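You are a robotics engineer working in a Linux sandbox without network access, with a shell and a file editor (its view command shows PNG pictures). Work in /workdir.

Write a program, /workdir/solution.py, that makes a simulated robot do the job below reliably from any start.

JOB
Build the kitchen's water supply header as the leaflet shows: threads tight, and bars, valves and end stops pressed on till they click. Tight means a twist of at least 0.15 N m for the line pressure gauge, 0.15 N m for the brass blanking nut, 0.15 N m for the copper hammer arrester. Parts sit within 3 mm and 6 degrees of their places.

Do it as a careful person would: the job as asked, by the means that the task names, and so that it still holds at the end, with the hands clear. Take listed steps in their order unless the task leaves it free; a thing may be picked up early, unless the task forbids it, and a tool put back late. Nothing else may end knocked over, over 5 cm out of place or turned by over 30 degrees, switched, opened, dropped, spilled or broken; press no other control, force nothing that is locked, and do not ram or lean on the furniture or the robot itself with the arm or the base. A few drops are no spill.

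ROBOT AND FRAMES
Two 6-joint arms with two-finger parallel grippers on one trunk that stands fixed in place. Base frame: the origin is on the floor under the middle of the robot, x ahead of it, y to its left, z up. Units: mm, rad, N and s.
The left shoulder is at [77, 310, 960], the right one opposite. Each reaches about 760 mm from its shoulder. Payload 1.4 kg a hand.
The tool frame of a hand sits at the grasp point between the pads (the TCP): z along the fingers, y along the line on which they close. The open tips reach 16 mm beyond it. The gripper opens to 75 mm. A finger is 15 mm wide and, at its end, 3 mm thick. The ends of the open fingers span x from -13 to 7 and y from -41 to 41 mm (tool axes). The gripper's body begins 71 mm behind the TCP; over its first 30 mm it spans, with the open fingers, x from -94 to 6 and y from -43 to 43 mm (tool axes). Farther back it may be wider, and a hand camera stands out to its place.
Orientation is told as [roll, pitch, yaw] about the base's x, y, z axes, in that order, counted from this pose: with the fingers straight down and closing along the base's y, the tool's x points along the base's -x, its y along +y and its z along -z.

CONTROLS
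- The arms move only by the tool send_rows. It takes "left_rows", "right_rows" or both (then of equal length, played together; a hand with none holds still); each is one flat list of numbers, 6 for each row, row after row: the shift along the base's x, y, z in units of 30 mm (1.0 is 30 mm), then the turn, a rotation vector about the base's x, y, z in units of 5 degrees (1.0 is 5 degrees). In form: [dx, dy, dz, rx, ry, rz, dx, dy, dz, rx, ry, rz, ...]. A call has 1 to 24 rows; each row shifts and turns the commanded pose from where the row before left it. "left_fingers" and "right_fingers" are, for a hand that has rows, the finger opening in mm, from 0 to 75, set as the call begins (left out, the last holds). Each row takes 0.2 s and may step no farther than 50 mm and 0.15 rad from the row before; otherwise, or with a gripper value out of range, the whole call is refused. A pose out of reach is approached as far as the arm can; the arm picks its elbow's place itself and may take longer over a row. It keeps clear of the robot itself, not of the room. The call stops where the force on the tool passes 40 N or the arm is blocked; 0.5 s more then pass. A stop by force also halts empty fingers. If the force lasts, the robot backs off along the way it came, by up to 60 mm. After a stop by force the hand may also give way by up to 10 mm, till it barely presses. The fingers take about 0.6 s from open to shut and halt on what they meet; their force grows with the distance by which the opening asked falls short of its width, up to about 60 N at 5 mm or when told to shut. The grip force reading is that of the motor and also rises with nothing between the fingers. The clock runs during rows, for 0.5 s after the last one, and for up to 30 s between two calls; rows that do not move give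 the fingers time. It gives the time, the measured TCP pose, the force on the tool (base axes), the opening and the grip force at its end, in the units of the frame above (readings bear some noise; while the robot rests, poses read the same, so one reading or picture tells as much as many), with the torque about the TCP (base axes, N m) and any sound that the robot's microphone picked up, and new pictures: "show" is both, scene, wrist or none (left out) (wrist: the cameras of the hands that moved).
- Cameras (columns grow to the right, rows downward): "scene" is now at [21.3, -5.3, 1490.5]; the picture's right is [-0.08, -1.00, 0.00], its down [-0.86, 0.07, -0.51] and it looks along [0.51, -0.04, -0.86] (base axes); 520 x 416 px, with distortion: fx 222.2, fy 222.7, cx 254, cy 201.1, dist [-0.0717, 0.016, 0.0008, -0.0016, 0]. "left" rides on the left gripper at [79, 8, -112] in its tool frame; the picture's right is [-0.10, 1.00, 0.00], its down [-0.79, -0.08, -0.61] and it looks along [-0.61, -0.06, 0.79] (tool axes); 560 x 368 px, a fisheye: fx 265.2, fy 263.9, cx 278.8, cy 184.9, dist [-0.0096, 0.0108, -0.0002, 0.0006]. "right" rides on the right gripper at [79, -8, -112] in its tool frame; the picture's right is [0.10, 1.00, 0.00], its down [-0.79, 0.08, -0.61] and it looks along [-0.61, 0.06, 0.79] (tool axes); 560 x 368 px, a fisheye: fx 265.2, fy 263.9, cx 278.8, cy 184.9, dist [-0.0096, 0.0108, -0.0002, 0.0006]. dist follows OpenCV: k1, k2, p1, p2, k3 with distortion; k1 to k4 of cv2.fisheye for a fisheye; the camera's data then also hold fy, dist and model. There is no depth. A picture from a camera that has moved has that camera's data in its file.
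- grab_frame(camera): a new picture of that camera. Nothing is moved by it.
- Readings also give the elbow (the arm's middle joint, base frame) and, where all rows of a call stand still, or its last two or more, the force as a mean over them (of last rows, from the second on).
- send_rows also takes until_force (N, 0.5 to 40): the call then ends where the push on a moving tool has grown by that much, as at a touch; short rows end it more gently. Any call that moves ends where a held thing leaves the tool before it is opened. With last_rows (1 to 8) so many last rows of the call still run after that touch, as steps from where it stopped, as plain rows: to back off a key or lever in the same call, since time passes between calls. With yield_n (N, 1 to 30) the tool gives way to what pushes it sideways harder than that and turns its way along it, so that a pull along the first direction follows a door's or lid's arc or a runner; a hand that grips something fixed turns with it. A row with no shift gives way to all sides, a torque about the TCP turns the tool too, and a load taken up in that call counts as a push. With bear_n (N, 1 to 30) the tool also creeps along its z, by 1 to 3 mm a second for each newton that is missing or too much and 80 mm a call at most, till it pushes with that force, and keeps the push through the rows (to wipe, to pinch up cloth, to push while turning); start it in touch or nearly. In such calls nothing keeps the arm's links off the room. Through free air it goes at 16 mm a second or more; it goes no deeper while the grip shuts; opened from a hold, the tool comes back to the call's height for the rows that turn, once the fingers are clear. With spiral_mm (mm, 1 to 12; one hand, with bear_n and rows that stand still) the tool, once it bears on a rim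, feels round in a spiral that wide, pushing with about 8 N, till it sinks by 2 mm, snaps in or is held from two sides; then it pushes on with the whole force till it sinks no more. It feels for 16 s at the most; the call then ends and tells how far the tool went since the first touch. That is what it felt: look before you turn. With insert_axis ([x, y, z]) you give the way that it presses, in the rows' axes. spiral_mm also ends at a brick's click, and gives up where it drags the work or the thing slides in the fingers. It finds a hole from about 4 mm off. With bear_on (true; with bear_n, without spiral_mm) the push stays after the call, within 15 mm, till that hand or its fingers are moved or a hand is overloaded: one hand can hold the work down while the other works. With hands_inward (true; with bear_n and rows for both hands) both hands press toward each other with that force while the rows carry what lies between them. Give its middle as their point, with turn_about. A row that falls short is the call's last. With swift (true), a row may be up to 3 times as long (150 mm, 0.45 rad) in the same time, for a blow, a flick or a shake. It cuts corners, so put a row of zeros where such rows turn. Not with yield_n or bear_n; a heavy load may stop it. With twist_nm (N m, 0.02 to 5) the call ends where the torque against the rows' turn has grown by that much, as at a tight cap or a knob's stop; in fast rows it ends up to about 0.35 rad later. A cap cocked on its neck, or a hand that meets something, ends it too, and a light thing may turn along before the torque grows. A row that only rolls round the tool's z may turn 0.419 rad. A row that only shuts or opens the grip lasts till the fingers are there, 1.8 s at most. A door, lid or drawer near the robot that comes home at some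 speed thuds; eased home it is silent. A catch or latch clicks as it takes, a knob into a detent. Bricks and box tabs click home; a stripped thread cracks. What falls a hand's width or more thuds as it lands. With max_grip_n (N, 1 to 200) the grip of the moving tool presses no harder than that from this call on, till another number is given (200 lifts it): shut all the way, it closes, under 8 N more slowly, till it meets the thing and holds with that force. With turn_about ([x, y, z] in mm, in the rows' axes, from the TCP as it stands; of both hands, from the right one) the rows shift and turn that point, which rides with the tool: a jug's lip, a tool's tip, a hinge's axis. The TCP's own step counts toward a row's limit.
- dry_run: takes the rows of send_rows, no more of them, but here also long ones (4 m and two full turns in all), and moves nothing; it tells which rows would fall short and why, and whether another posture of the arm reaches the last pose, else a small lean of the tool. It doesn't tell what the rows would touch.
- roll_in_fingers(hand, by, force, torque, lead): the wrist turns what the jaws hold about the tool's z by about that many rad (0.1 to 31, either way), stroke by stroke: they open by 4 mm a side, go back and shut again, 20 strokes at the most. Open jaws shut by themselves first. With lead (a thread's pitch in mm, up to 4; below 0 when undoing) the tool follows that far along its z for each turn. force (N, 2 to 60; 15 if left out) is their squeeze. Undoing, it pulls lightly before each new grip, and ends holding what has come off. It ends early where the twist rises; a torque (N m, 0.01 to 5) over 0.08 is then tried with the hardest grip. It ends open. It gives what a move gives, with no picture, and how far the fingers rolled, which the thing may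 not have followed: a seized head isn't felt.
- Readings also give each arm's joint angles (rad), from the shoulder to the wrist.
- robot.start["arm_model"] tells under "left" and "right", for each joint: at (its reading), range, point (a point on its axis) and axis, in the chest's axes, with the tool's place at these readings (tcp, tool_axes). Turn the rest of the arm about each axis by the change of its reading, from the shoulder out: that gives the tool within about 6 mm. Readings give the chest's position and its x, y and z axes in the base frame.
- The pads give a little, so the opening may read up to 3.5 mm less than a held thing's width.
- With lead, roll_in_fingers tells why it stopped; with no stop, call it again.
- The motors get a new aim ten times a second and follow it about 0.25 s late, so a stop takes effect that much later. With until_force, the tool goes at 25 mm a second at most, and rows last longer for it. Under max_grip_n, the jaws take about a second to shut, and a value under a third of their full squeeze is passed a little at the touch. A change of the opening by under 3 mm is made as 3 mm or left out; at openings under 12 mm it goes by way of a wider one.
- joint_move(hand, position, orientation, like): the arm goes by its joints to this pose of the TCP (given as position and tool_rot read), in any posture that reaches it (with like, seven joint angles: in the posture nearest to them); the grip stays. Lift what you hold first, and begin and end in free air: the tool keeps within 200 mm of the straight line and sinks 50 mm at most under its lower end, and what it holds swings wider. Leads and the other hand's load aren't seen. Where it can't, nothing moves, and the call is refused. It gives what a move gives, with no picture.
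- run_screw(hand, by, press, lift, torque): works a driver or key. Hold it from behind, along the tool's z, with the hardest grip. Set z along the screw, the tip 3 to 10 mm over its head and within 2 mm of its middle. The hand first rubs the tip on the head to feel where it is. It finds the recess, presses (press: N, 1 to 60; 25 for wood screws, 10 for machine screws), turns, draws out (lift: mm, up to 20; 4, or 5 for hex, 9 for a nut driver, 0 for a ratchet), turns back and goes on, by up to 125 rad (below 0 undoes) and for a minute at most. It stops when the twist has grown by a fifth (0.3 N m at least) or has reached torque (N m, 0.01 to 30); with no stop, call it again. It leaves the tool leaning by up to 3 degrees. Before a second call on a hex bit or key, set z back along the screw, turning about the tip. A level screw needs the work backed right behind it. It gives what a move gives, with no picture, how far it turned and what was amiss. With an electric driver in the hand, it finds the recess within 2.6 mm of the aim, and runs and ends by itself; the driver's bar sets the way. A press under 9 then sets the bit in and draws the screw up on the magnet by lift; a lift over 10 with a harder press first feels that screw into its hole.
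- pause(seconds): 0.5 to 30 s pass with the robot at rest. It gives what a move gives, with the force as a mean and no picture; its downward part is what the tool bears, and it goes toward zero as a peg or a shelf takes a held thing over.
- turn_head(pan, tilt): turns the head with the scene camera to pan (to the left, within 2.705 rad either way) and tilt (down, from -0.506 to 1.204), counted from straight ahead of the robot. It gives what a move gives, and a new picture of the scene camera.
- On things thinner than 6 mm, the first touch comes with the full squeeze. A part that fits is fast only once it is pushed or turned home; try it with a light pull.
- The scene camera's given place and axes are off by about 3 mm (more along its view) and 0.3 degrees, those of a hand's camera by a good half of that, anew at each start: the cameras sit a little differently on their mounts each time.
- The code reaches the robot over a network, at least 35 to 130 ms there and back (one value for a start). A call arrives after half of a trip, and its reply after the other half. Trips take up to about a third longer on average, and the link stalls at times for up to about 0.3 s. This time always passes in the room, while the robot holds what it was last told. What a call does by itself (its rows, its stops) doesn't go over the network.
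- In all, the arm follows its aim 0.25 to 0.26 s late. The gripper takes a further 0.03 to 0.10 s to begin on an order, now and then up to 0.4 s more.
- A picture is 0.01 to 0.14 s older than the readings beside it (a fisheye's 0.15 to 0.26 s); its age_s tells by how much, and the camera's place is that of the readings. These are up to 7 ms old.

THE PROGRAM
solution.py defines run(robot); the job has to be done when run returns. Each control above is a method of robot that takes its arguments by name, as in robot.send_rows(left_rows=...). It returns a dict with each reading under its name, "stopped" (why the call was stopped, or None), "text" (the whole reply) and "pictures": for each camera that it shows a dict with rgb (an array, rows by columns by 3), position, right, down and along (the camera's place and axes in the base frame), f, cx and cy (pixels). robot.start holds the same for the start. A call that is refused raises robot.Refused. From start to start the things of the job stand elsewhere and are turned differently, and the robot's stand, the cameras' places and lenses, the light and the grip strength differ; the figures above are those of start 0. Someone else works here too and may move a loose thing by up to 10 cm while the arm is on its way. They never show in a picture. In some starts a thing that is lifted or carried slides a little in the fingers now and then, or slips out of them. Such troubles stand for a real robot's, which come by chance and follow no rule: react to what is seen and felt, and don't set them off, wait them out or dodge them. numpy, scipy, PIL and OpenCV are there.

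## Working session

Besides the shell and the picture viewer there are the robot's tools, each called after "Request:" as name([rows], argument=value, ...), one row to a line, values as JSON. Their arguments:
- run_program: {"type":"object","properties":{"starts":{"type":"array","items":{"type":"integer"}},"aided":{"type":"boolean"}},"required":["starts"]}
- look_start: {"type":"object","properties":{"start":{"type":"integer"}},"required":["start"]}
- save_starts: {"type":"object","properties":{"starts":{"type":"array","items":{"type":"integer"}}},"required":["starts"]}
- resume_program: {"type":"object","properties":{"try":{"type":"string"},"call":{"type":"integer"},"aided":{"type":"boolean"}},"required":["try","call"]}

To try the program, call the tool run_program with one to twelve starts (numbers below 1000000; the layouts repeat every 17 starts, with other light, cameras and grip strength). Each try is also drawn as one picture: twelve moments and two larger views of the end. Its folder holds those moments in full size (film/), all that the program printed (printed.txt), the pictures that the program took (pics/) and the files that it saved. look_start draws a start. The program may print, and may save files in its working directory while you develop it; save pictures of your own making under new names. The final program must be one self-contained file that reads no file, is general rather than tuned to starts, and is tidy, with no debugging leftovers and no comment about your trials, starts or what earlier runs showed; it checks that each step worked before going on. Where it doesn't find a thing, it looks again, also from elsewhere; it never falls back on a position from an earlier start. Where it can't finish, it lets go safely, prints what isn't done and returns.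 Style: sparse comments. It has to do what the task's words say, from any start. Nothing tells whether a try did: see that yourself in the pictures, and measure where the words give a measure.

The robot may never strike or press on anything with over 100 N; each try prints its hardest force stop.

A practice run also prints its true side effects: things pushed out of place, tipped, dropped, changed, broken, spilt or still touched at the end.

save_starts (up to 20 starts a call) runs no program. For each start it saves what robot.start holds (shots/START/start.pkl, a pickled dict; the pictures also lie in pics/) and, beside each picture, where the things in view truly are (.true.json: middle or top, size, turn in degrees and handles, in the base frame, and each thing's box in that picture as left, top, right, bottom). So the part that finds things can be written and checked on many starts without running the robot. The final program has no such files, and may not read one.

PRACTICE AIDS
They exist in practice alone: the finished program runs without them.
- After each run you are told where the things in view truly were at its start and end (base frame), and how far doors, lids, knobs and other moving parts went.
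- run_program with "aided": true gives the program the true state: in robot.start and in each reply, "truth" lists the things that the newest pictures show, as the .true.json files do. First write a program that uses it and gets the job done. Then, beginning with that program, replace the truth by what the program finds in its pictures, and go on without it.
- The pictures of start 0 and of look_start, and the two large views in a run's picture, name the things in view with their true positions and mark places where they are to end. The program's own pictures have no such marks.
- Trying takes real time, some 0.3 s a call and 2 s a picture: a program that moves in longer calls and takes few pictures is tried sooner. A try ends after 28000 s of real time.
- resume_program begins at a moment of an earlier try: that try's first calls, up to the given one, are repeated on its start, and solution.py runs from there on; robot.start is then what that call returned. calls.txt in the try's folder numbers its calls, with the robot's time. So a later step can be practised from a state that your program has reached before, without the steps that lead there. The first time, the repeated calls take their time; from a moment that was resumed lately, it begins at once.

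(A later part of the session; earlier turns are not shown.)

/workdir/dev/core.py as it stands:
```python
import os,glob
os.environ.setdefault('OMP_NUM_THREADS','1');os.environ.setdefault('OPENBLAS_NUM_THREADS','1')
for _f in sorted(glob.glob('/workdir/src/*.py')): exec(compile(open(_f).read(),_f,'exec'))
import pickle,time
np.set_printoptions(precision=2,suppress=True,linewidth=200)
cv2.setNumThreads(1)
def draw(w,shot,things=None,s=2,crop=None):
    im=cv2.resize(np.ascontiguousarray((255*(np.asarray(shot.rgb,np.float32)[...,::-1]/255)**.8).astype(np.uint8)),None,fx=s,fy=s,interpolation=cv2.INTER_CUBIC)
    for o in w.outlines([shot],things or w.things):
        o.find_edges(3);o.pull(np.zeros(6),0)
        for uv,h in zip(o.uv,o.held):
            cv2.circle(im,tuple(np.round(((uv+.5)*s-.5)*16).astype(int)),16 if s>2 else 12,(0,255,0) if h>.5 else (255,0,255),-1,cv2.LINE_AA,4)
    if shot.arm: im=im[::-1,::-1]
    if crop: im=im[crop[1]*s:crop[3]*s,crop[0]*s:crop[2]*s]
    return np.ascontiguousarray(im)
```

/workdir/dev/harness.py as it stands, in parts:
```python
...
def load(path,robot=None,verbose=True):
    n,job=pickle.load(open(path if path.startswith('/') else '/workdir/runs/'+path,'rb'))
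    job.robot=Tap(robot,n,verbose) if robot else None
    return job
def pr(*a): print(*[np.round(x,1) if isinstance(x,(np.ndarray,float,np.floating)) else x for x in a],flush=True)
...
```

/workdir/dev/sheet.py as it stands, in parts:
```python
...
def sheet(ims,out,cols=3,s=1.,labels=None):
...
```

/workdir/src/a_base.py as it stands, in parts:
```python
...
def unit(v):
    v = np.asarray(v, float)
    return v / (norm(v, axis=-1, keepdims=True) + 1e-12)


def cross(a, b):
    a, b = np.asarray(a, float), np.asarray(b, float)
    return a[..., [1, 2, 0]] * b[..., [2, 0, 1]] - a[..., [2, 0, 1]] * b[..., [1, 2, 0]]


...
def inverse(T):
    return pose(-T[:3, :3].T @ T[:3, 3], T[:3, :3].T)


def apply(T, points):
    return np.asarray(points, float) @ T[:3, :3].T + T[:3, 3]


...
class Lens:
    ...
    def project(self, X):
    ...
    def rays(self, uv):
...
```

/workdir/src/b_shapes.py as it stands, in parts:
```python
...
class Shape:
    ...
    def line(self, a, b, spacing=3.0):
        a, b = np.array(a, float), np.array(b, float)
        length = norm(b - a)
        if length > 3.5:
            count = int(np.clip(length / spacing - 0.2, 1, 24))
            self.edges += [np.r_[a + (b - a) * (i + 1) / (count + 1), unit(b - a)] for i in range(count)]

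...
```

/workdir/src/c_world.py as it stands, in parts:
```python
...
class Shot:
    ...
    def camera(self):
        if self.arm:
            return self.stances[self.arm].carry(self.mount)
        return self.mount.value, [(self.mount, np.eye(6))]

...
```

```bash
cd /workdir; cat dev/ba.py dev/sheet.py dev/world.py; ls runs/006_start3 runs/006_start3/*/ | head -80; cat shots/3/pics/000_scene.true.json | head -c 3000
```

```text
from t1 import *
import scipy.linalg as sl
MK={'board':lambda t:board_shape(),'bar':lambda t:bar_shape(t.colour,(2,3) if t.colour=='red' else (3,)),'valve':lambda t:valve_shape(t.colour),'pipe':lambda t:pipe_shape(t.colour),'stop':lambda t:stop_shape(),'nut':lambda t:nut_shape(),'gauge':lambda t:gauge_shape(),'arrester':lambda t:arrester_shape()}
def extras(w,shots,dims,dsig,kin=True,lens=True):
    arms=list(dict.fromkeys(s.arm for s in shots));nd=len(dims);per=6*6+5;N=6*len(w.unknowns);n=N+nd+per*len(arms)
    alt={}
    for t in w.things:
        k=(t.kind,t.colour)
        if k in alt:continue
        alt[k]=[]
        base=MK[t.kind](t)
        for d in dims:
            D[d]+=2e-3;s2=MK[t.kind](t);D[d]-=2e-3
            alt[k].append(None if s2.edges.shape!=base.edges.shape or s2.barrels.shape!=base.barrels.shape or (np.array_equal(s2.edges,base.edges) and np.array_equal(s2.barrels,base.barrels)) else s2)
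    H=np.zeros((n,n));g=np.zeros(n);H[:N,:N]=w.info;g[:N]=-w.info@w.away;res=[]
    for o in w.outlines(shots,w.things):
        o.find_edges(3);o.pull(np.zeros(6),0.05)
        if o.held.sum()<.3*len(o.uv):continue
        lik=o.weight*np.exp(-.5*o.found**2/.3);sh=lik/(lik.sum(0)+.12);off=(sh*o.found).sum(0)/(sh.sum(0)+1e-9);wt=sh.sum(0)/.09
        res.append((o.thing.kind,o.shot.arm.side,np.sqrt((wt*off**2).sum()/wt.sum())))
        eye=inverse(o.T)[:3,3];P0=apply(o.T,o.thing.shape.outline(eye)[0]);idx=((P0[None]-o.X[:,None])**2).sum(2).argmin(1)
        cols=list(w.rows([u for u,_ in o.slopes]));A=[o.J@J for _,J in o.slopes]
        for j,s2 in enumerate(alt[o.thing.kind,o.thing.colour]):
            if s2 is not None: cols.append(N+j);A.append(((apply(o.T,s2.outline(eye)[0][idx])-o.X)/2e-3*o.J[:,:3]).sum(1)[:,None])
        a=o.shot.arm;b0=N+nd+per*arms.index(a);st=o.shot.stances[a];C=o.shot.camera()[0];Tw=C@o.T
        q=st.q+a.offsets.value;ch=a.chain;R=np.eye(3);_,_,pts=ch.forward(q)
        for i in range(6):
            Rl=R if i else np.eye(3)
            A.append(o.J@(-both(C[:3,:3].T)@lever(Tw[:3,3]-pts[i])@both(Rl)));cols+=list(b0+6*i+np.arange(6))
            R=rot(R@ch.axes[i]*(q[i]-ch.zero[i]))@R
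        m=(o.uv-o.shot.lens.c);r2=((m/o.shot.lens.f)**2).sum(1)
        A.append(np.c_[(o.normal*m).sum(1)/100,(o.normal*m*[1,-1]).sum(1)/100,o.normal,(o.normal*m).sum(1)*r2/100]);cols+=list(b0+36+np.arange(5))
        A=np.c_[.2*o.outward,.12*o.normal,np.hstack(A),off];M=A.T@(A*wt[:,None]);M=M[3:,3:]-M[3:,:3]@np.linalg.solve(M[:3,:3]+np.eye(3),M[:3,3:])
        np.add.at(H,np.ix_(cols,cols),M[:-1,:-1]);np.add.at(g,cols,M[:-1,-1])
    def solve(base=1e-3,link=1e-3,len_=1e-3):
        sg=np.r_[dsig,np.tile(np.r_[[3*base]*3,[.3*DEG*base]*3,np.tile([1.*link]*3+[.2*DEG*link]*3,5),np.array([1,.3,2,2,1])*len_],len(arms))]
        HH=H.copy();HH[N:,N:]+=np.diag(1/sg**2);Cv=spd_inverse(HH);x=Cv@g
        ev=g@x-np.linalg.slogdet(HH)[1]-2*np.log(sg).sum()
        return x,np.sqrt(np.diag(Cv)),ev
    return solve,N,nd,per,arms,res
if __name__=='__main__':
    run=sys.argv[1] if 0 else None
    for path,bp in (('../runs/004_start0',(532,0)),('../runs/004_start14',(585,50))):
        w,arms,shots=build(path,bp,False)
        dims=[k for k in D if k in 'bx by bt sx sw sl cx wi wo w0 w1 wh fh e0 e1 eh ew bl bw bh p0 p1 p2 p3 sr sh tr th ir il vr vb v0 v1 v2 v3 l0 l1 lw lz0 lz1 pr pb er ec et eg'.split()]
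        solve,N,nd,per,al,res=extras(w,shots,dims,np.full(len(dims),1.))
        for kw in ({},dict(len_=1),dict(link=1)):
            x,s,ev=solve(**kw);print(kw,round(ev,1))
        print({(k,h):round(np.mean([r[2] for r in res if r[:2]==(k,h)]),2) for k,h in set(r[:2] for r in res)})
        for i,a in enumerate(al):
            print('slack',np.std([sh.stances[a].slack.value for sh in shots if sh.arm is a],0)/DEG*10,'base',difference(a.base.value,pose(a.chain.points[0]))*[1,1,1,57,57,57])
            y=x[N+nd+per*i:][:per];print(y[6:36].reshape(5,6)[:,:3].ravel())
            print('off',(a.offsets.value+x[w.rows([a.offsets])])/DEG,'mount',(difference(a.mount.value,a.nominal)+x[w.rows([a.mount])])*[1,1,1,57,57,57])
        print(' '.join(f'{d}={D[d]+x[N+j]:.1f}' for j,d in enumerate(dims)))
import sys,pickle,cv2,numpy as np
def sheet(ims,out,cols=3,s=1.,labels=None):
    o=[]
    for i,im in enumerate(ims):
        im=cv2.resize(np.ascontiguousarray(im),None,fx=s,fy=s,interpolation=cv2.INTER_CUBIC if s>1 else cv2.INTER_AREA)
        if labels is not None: cv2.putText(im,str(labels[i]),(4,16),0,.55,(0,255,255),2)
        o.append(im)
    H=max(i.shape[0] for i in o);W=max(i.shape[1] for i in o)
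    o=[cv2.copyMakeBorder(i,0,H-i.shape[0],0,W-i.shape[1],0) for i in o]
    while len(o)%cols:o.append(o[0]*0)
    cv2.imwrite(out,np.vstack([np.hstack(o[i:i+cols]) for i in range(0,len(o),cols)]))
def flip(rgb): return rgb[::-1,::-1,::-1]
import pickle,numpy as np,cv2
from cam import Cam
from kin import *
from sheet import *
def cams(path):
    D=pickle.load(open(path+'/log.pkl','rb'));S=pickle.load(open(path+'/sfm.pkl','rb'));x=np.load(path+'/kfit.npy')
    G=rv(x[3:6]/57.3);sc=1+x[6]/100;c0=np.array([500,0,800]);C=[]
    for i,l in enumerate(D['log']):
        c=Cam(l['pic']);c.p=G@(S['P'][i]-c0)*sc+c0+x[:3];c.R=G@S['Q'][i];C.append(c)
    return D,C,(S['X']-c0)@G.T*sc+c0+x[:3]
def zoom(c,X,half=40,n=400):
    X=np.array(X,float);z=X-c.p;d=np.linalg.norm(z);z/=d;r=np.cross(z,[0,0,1]);r/=np.linalg.norm(r);dn=np.cross(z,r)
    t=np.linspace(-half,half,n);P=X+t[None,:,None]*r+t[:,None,None]*dn
    uv=c.proj(P).astype(np.float32);return cv2.remap(c.rgb,uv[...,0],uv[...,1],cv2.INTER_CUBIC)[...,::-1]
def nearest(C,X,n=4):
    o=[]
    for i,c in enumerate(C):
        u=c.proj(X)
        if 50<u[0]<510 and 25<u[1]<140:o.append((np.linalg.norm(c.p-X),i))
    return [i for _,i in sorted(o)[:n]]
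def plane(c,o,u,v,ru,rw,res=.2,step=10):
    us=np.arange(ru[0],ru[1],res);vs=np.arange(rw[1],rw[0],-res)
    P=np.array(o,float)+us[None,:,None]*np.array(u,float)+vs[:,None,None]*np.array(v,float)
    uv=c.proj(P).astype(np.float32);im=np.ascontiguousarray(cv2.remap(c.rgb,uv[...,0],uv[...,1],cv2.INTER_CUBIC)[...,::-1])
    im=(255*(im/255)**.7).astype(np.uint8);ov=im.copy()
    for a in range(int(np.ceil(ru[0]/step))*step,int(ru[1]),step):
        x=int((a-ru[0])/res);cv2.line(ov,(x,0),(x,9999),(255,255,0));cv2.putText(im,str(a),(x+1,im.shape[0]-3),0,.35,(255,255,255));cv2.putText(ov,str(a),(x+1,im.shape[0]-3),0,.35,(255,255,255))
    for a in range(int(np.ceil(rw[0]/step))*step,int(rw[1]),step):
        y=int((rw[1]-a)/res);cv2.line(ov,(0,y),(9999,y),(255,255,0));cv2.putText(im,str(a),(1,y-1),0,.35,(255,255,255));cv2.putText(ov,str(a),(1,y-1),0,.35,(255,255,255))
    return cv2.addWeighted(im,.7,ov,.3,0)
runs/006_start3:
calls.pkl
calls.txt
ck_cal.pkl
film
film.png
pics
printed.txt
solution.py

runs/006_start3/film/:
00_0s.png
01_1s.png
02_8s.png
03_13s.png
04_20s.png
05_27s.png
06_39s.png
07_45s.png
08_51s.png
09_56s.png
10_62s.png
11_65s.png

runs/006_start3/pics/:
000_left.json
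000_left.png
000_right.json
000_right.png
000_scene.json
000_scene.png
001_scene.json
001_scene.png
003_left.json
003_left.png
006_left.json
006_left.png
008_left.json
008_left.png
011_left.json
011_left.png
013_left.json
013_left.png
016_left.json
016_left.png
018_left.json
018_left.png
020_left.json
020_left.png
023_left.json
023_left.png
025_left.json
025_left.png
029_right.json
029_right.png
032_right.json
032_right.png
034_right.json
034_right.png
037_right.json
037_right.png
039_right.json
039_right.png
042_right.json
042_right.png
044_right.json
044_right.png
046_right.json
046_right.png
049_right.json
049_right.png
052_right.json
052_right.png
{"time_s": 0.0, "things": [{"name": "red test pipe", "centre": [373.0, -213.0, 787.0], "size": [16.0, 16.0, 75.0], "yaw": -92.0, "tilt": 0, "foot_top_z": [750.0, 825.0], "box": [304, 225, 313, 237]}, {"name": "red test pipe", "centre": [541.0, -220.0, 787.0], "size": [16.0, 16.0, 75.0], "yaw": -92.0, "tilt": 0, "foot_top_z": [750.0, 825.0], "box": [298, 184, 305, 197]}, {"name": "blue test pipe", "centre": [429.0, -215.0, 787.0], "size": [16.0, 16.0, 75.0], "yaw": -92.0, "tilt": 0, "foot_top_z": [750.0, 825.0], "box": [303, 210, 311, 223]}, {"name": "blue test pipe", "centre": [597.0, -222.0, 787.0], "size": [16.0, 16.0, 75.0], "yaw": -92.0, "tilt": 0, "foot_top_z": [750.0, 825.0], "box": [296, 172, 303, 185]}, {"name": "blue test pipe", "centre": [485.0, -217.0, 787.0], "size": [16.0, 16.0, 75.0], "yaw": -92.0, "tilt": 0, "foot_top_z": [750.0, 825.0], "box": [301, 197, 308, 209]}, {"name": "red header bar", "centre": [470.0, 356.0, 773.0], "size": [292.0, 28.0, 46.0], "yaw": 4.0, "tilt": 0, "foot_top_z": [750.0, 796.0], "box": [134, 187, 152, 261]}, {"name": "red push-fit valve", "centre": [370.0, -285.0, 779.0], "size": [26.0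, 38.0, 58.0], "yaw": -2.0, "tilt": 0, "foot_top_z": [750.0, 808.0], "box": [321, 225, 336, 240]}, {"name": "brass end stop", "centre": [370.0, 206.0, 763.0], "size": [25.0, 25.0, 26.0], "yaw": -86.0, "tilt": 0, "foot_top_z": [750.0, 776.0], "box": [178, 240, 187, 250]}, {"name": "red push-fit valve", "centre": [538.0, -292.0, 779.0], "size": [26.0, 38.0, 58.0], "yaw": -2.0, "tilt": 0, "foot_top_z": [750.0, 808.0], "box": [313, 185, 326, 200]}, {"name": "brass end stop", "centre": [537.0, 219.0, 763.0], "size": [25.0, 25.0, 26.0], "yaw": -86.0, "tilt": 0, "foot_top_z": [750.0, 776.0], "box": [179, 199, 188, 208]}, {"name": "blue header bar", "centre": [479.0, -355.0, 773.0], "size": [292.0, 28.0, 46.0], "yaw": -2.0, "tilt": 0, "foot_top_z": [750.0, 796.0], "box": [327, 174, 353, 244]}, {"name": "blue push-fit valve", "centre": [426.0, -287.0, 779.0], "size": [26.0, 38.0, 58.0], "yaw": -2.0, "tilt": 0, "foot_top_z": [750.0, 808.0], "box": [319, 211, 332, 225]}, {"name": "brass end stop", "centre": [426.0, 211.0, 763.0], "size": [25.0, 25.0, 26.0], "yaw": -86.0, "tilt": 0, "foot_top_z": [750.0, 776.0], "box": [178, 225, 187, 235]}, {"name": "blue push-fit valve", "centre": [594.0, -294.0, 779.0], "size": [26.0, 38.0, 58.0], "yaw": -2.0, "tilt": 0, "foot_top_z": [750.0, 808.0], "box": [311, 173, 323, 188]}, {"name": "brass end stop", "centre": [593.0, 223.0, 763.0], "size": [25.0, 25.0, 26.0], "yaw": -86.0, "tilt": 0, "foot_top_z": [750.0, 776.0], "box": [180, 188, 188, 196]}, {"name": "blue push-fit valve", "centre": [482.0, -289.0, 779.0], "size": [26.0, 38.0, 58.0], "yaw": -2.0, "tilt": 0, "foot_top_z": [750.0, 808.0], "box": [316, 198, 329, 212]}]}
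```

View /workdir/start0/pics/000_scene.png

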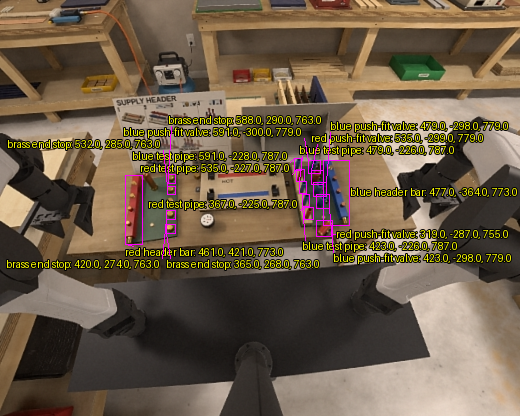

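```bash
cd /workdir/dev; cat > /tmp/a.py <<'E'
import sys; sys.path.insert(0,'/workdir/dev')
from harness import *
from sheet import sheet
rig=load('006_start3/ck_cal.pkl')
w=rig.world
sheet([draw(w,s,s=1) for s in rig.shots[1:11]][1:],'/workdir/v/a.png',3,labels=range(2,11))
sheet([draw(w,s,s=1) for s in rig.shots[11:21]][1:],'/workdir/v/b.png',3,labels=range(12,21))
E
python3 /tmp/a.py
```

```text
(no output)
```

View /workdir/v/a.png

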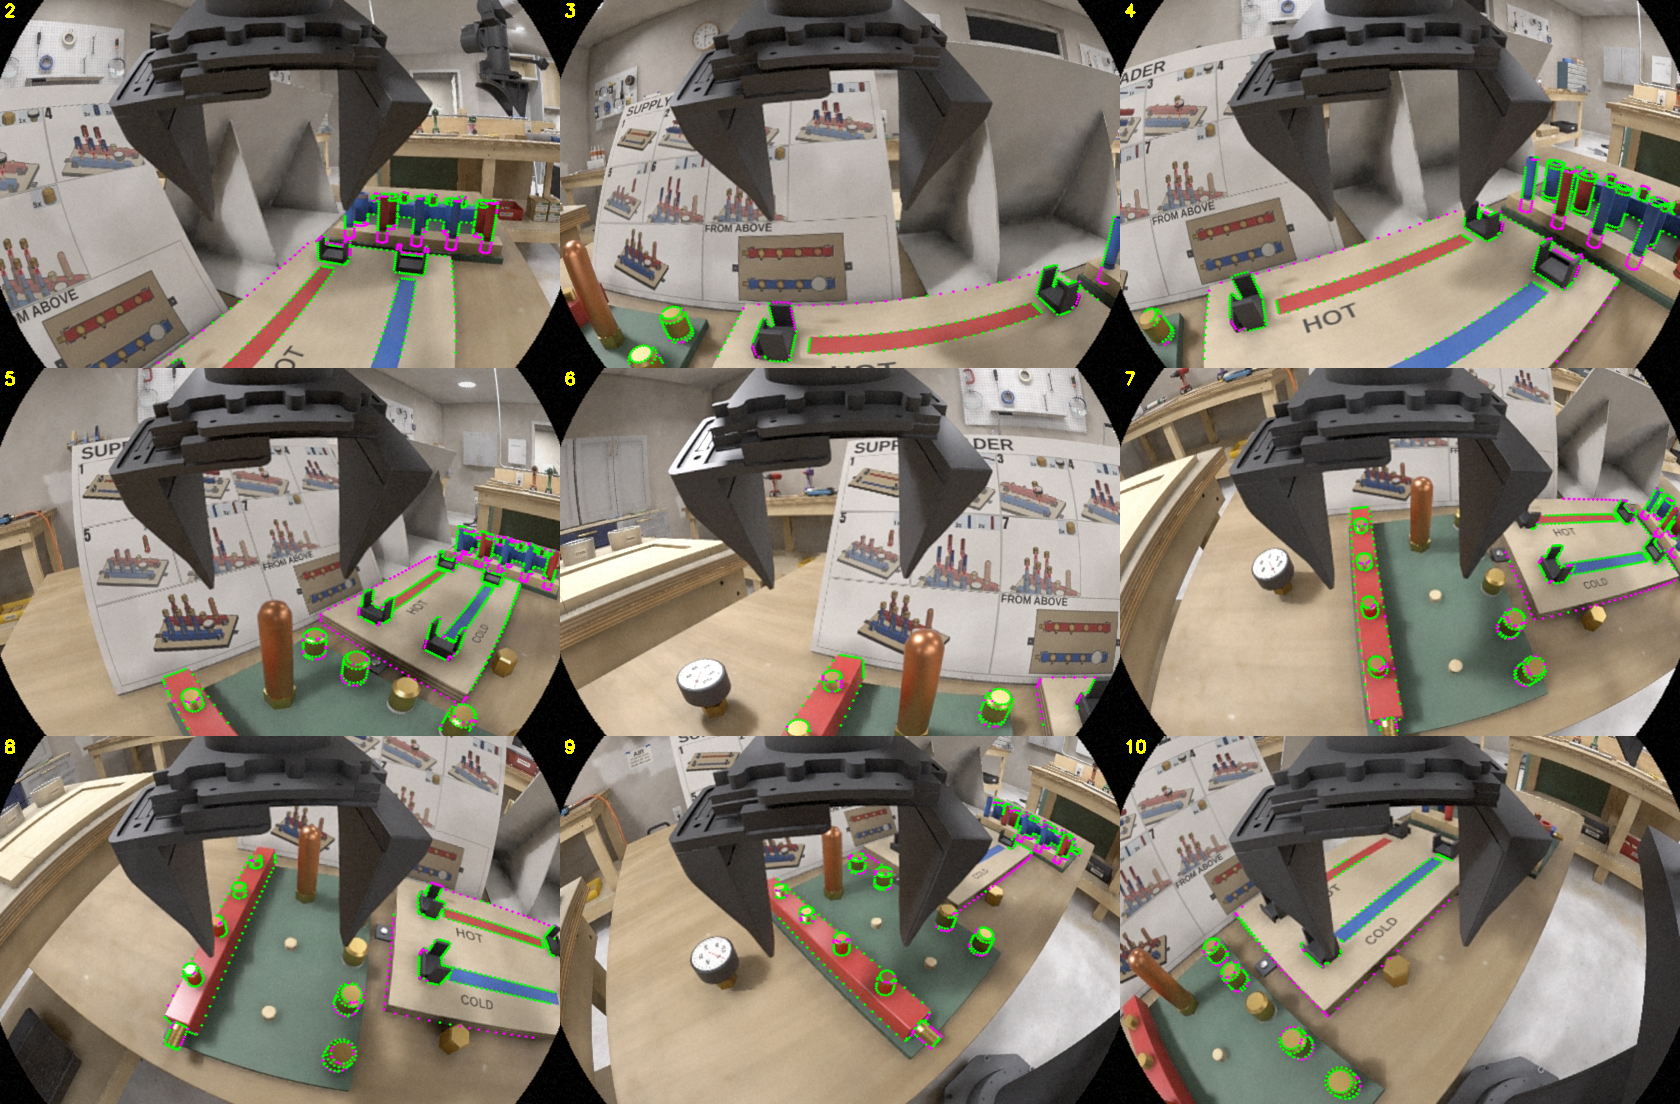

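View /workdir/v/b.png

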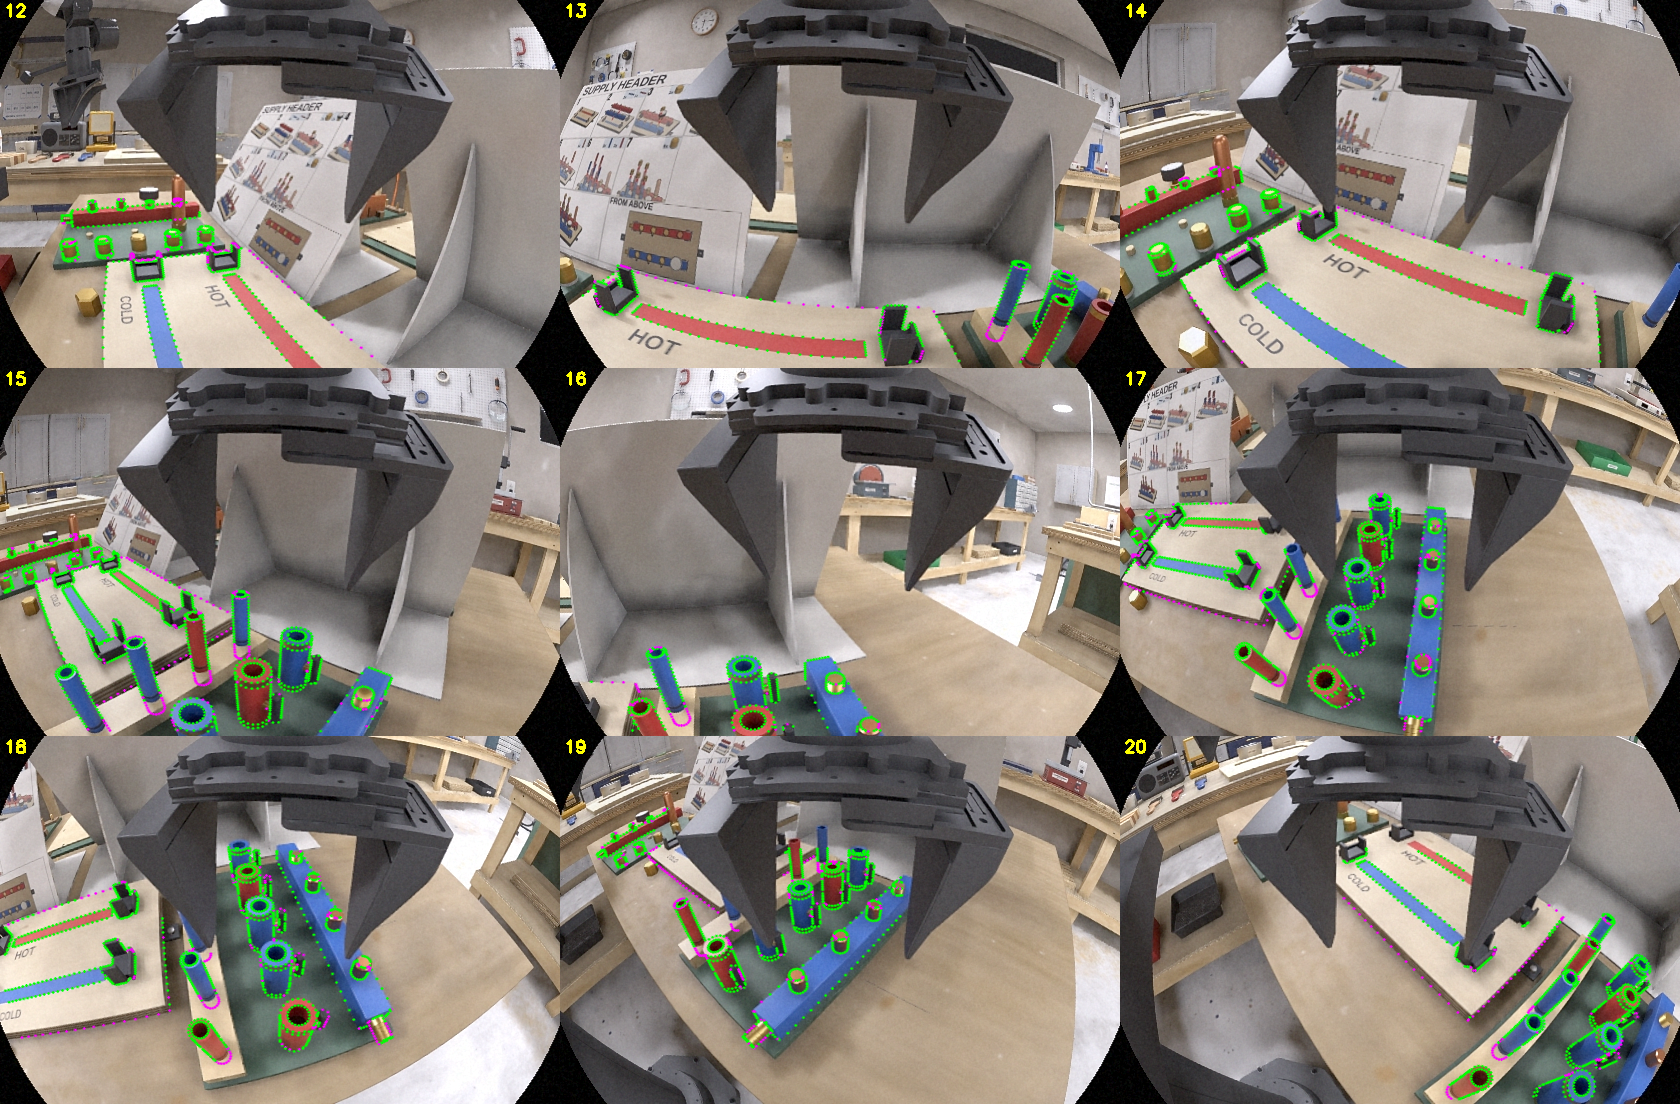

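```bash
cd /workdir/dev; cat >> harness.py <<'E'
def pix(sh,u,v,z,flipped=True):
    if flipped and sh.arm: u,v=559-u,367-v
    C=sh.camera()[0];d=C[:3,:3]@sh.lens.rays(np.array([u,v],float));return C[:3,3]+d*(z-C[2,3])/d[2]
def ortho(sh,X,half=40,n=400,z0=None,z1=None,grid=True):
    """view of a vertical plane through X facing the camera"""
    C=sh.camera()[0];X=np.array(X,float);r=unit(cross(X-C[:3,3],EZ));k=n/(2*half)
    z0=-10 if z0 is None else z0;z1=z0+2*half if z1 is None else z1
    us=np.arange(-half,half,1/k);vs=np.arange(z1,z0,-1/k)
    P=X+us[None,:,None]*r+vs[:,None,None]*EZ
    uv=sh.lens.project(apply(inverse(C),P)).astype(np.float32)
    im=cv2.remap(sh.rgb,uv[...,0],uv[...,1],cv2.INTER_CUBIC)[...,::-1];im=np.ascontiguousarray((255*(im/255)**.75).astype(np.uint8));ov=im.copy()
    if grid:
        for a in range(-200,200,10):
            x=int((a+half)*k);y=int((z1-a)*k)
            cv2.line(ov,(x,0),(x,9999),(255,255,0));cv2.line(ov,(0,y),(9999,y),(255,255,0))
            for m in(im,ov):cv2.putText(m,str(a),(1,y-1),0,.35,(255,255,255))
    return cv2.addWeighted(im,.75,ov,.25,0)
E
cat > /tmp/a.py <<'E'
import sys; sys.path.insert(0,'/workdir/dev')
from harness import *
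from sheet import sheet
rig=load('006_start3/ck_cal.pkl');w=rig.world;S=rig.shots
pr(w.things[0].p)
for z in (780,790,795):
    pr(z,pix(S[6],702-560,681-368,z),pix(S[7],1272-1120,570-368,z),pix(S[9],713-560,960-736,z))
for z in (760,765,770):pr(z,pix(S[5],505,656-368,z),pix(S[8],455,1040-736,z),pix(S[10],1396-1120,968-736,z),pix(S[14],1194-1120,340,z),pix(S[12],87,296,z))
pr(pix(S[5],280,697-368,755),pix(S[7],1420-1120,545-368,755),pix(S[9],833-560,893-736,755))
pr('tray',[pix(S[8],*p,750) for p in ((350,1088-736),(186,1047-736))],[pix(S[7],*p,750) for p in ((1546-1120,690-368),)],pix(S[9],912-560,1055-736,750),pix(S[3],707-560,320,750),pix(S[6],1030-560,690-368,750))
pr('pegs',pix(S[8],290,942-736,758),pix(S[8],268,1011-736,758),pix(S[7],1435-1120,594-368,758),pix(S[7],1455-1120,665-368,758))
E
python3 /tmp/a.py
```

```text
[538.2  -0.2 757.9]
780 [513.  471.1 780. ] [510.4 470.8 780. ] [511.9 473.6 780. ]
790 [507.5 459.  790. ] [502.1 464.8 790. ] [501.8 472.6 790. ]
795 [504.7 453.  795. ] [497.9 461.8 795. ] [496.7 472.  795. ]
760 [414.7  88.9 760. ] [407.8  92.1 760. ] [411.3  89.3 760. ] [413.4  88.3 760. ] [413.4  86.  760. ]
765 [414.9  96.7 765. ] [405.7  95.2 765. ] [409.3  91.7 765. ] [413.6  83.3 765. ] [415.4  78.6 765. ]
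770 [415.1 104.4 770. ] [403.5  98.3 770. ] [407.2  94.  770. ] [413.8  78.3 770. ] [417.4  71.1 770. ]
[557.3 292.7 755. ] [555.1 290.2 755. ] [557. 294. 755.]
tray [array([345.63, 187.25, 750.  ]), array([331.53, 338.72, 750.  ])] [array([346.75, 188.06, 750.  ])] [330.9 364.4 750. ] [619.4 205.8 750. ] [630.9 181.6 750. ]
pegs [476.  285.2 758. ] [392.8 279.3 758. ] [476.4 284.8 758. ] [392.4 279.  758. ]
```

```bash
cd /workdir/dev; cat > /tmp/a.py <<'E'
import sys; sys.path.insert(0,'/workdir/dev')
from harness import *
from sheet import sheet
rig=load('006_start3/ck_cal.pkl');w=rig.world;S=rig.shots
ims=[ortho(S[i],(512,472,740),40,320) for i in (6,7,9,12,14)]+[ortho(S[i],(412,89,740),25,320) for i in (5,8,10,12,14)]+[ortho(S[i],(558,291,750),40,320,-10,110) for i in (3,5,6,7,8)]
sheet(ims,'/workdir/v/a.png',5)
E
python3 /tmp/a.py
```

```text
(no output)
```

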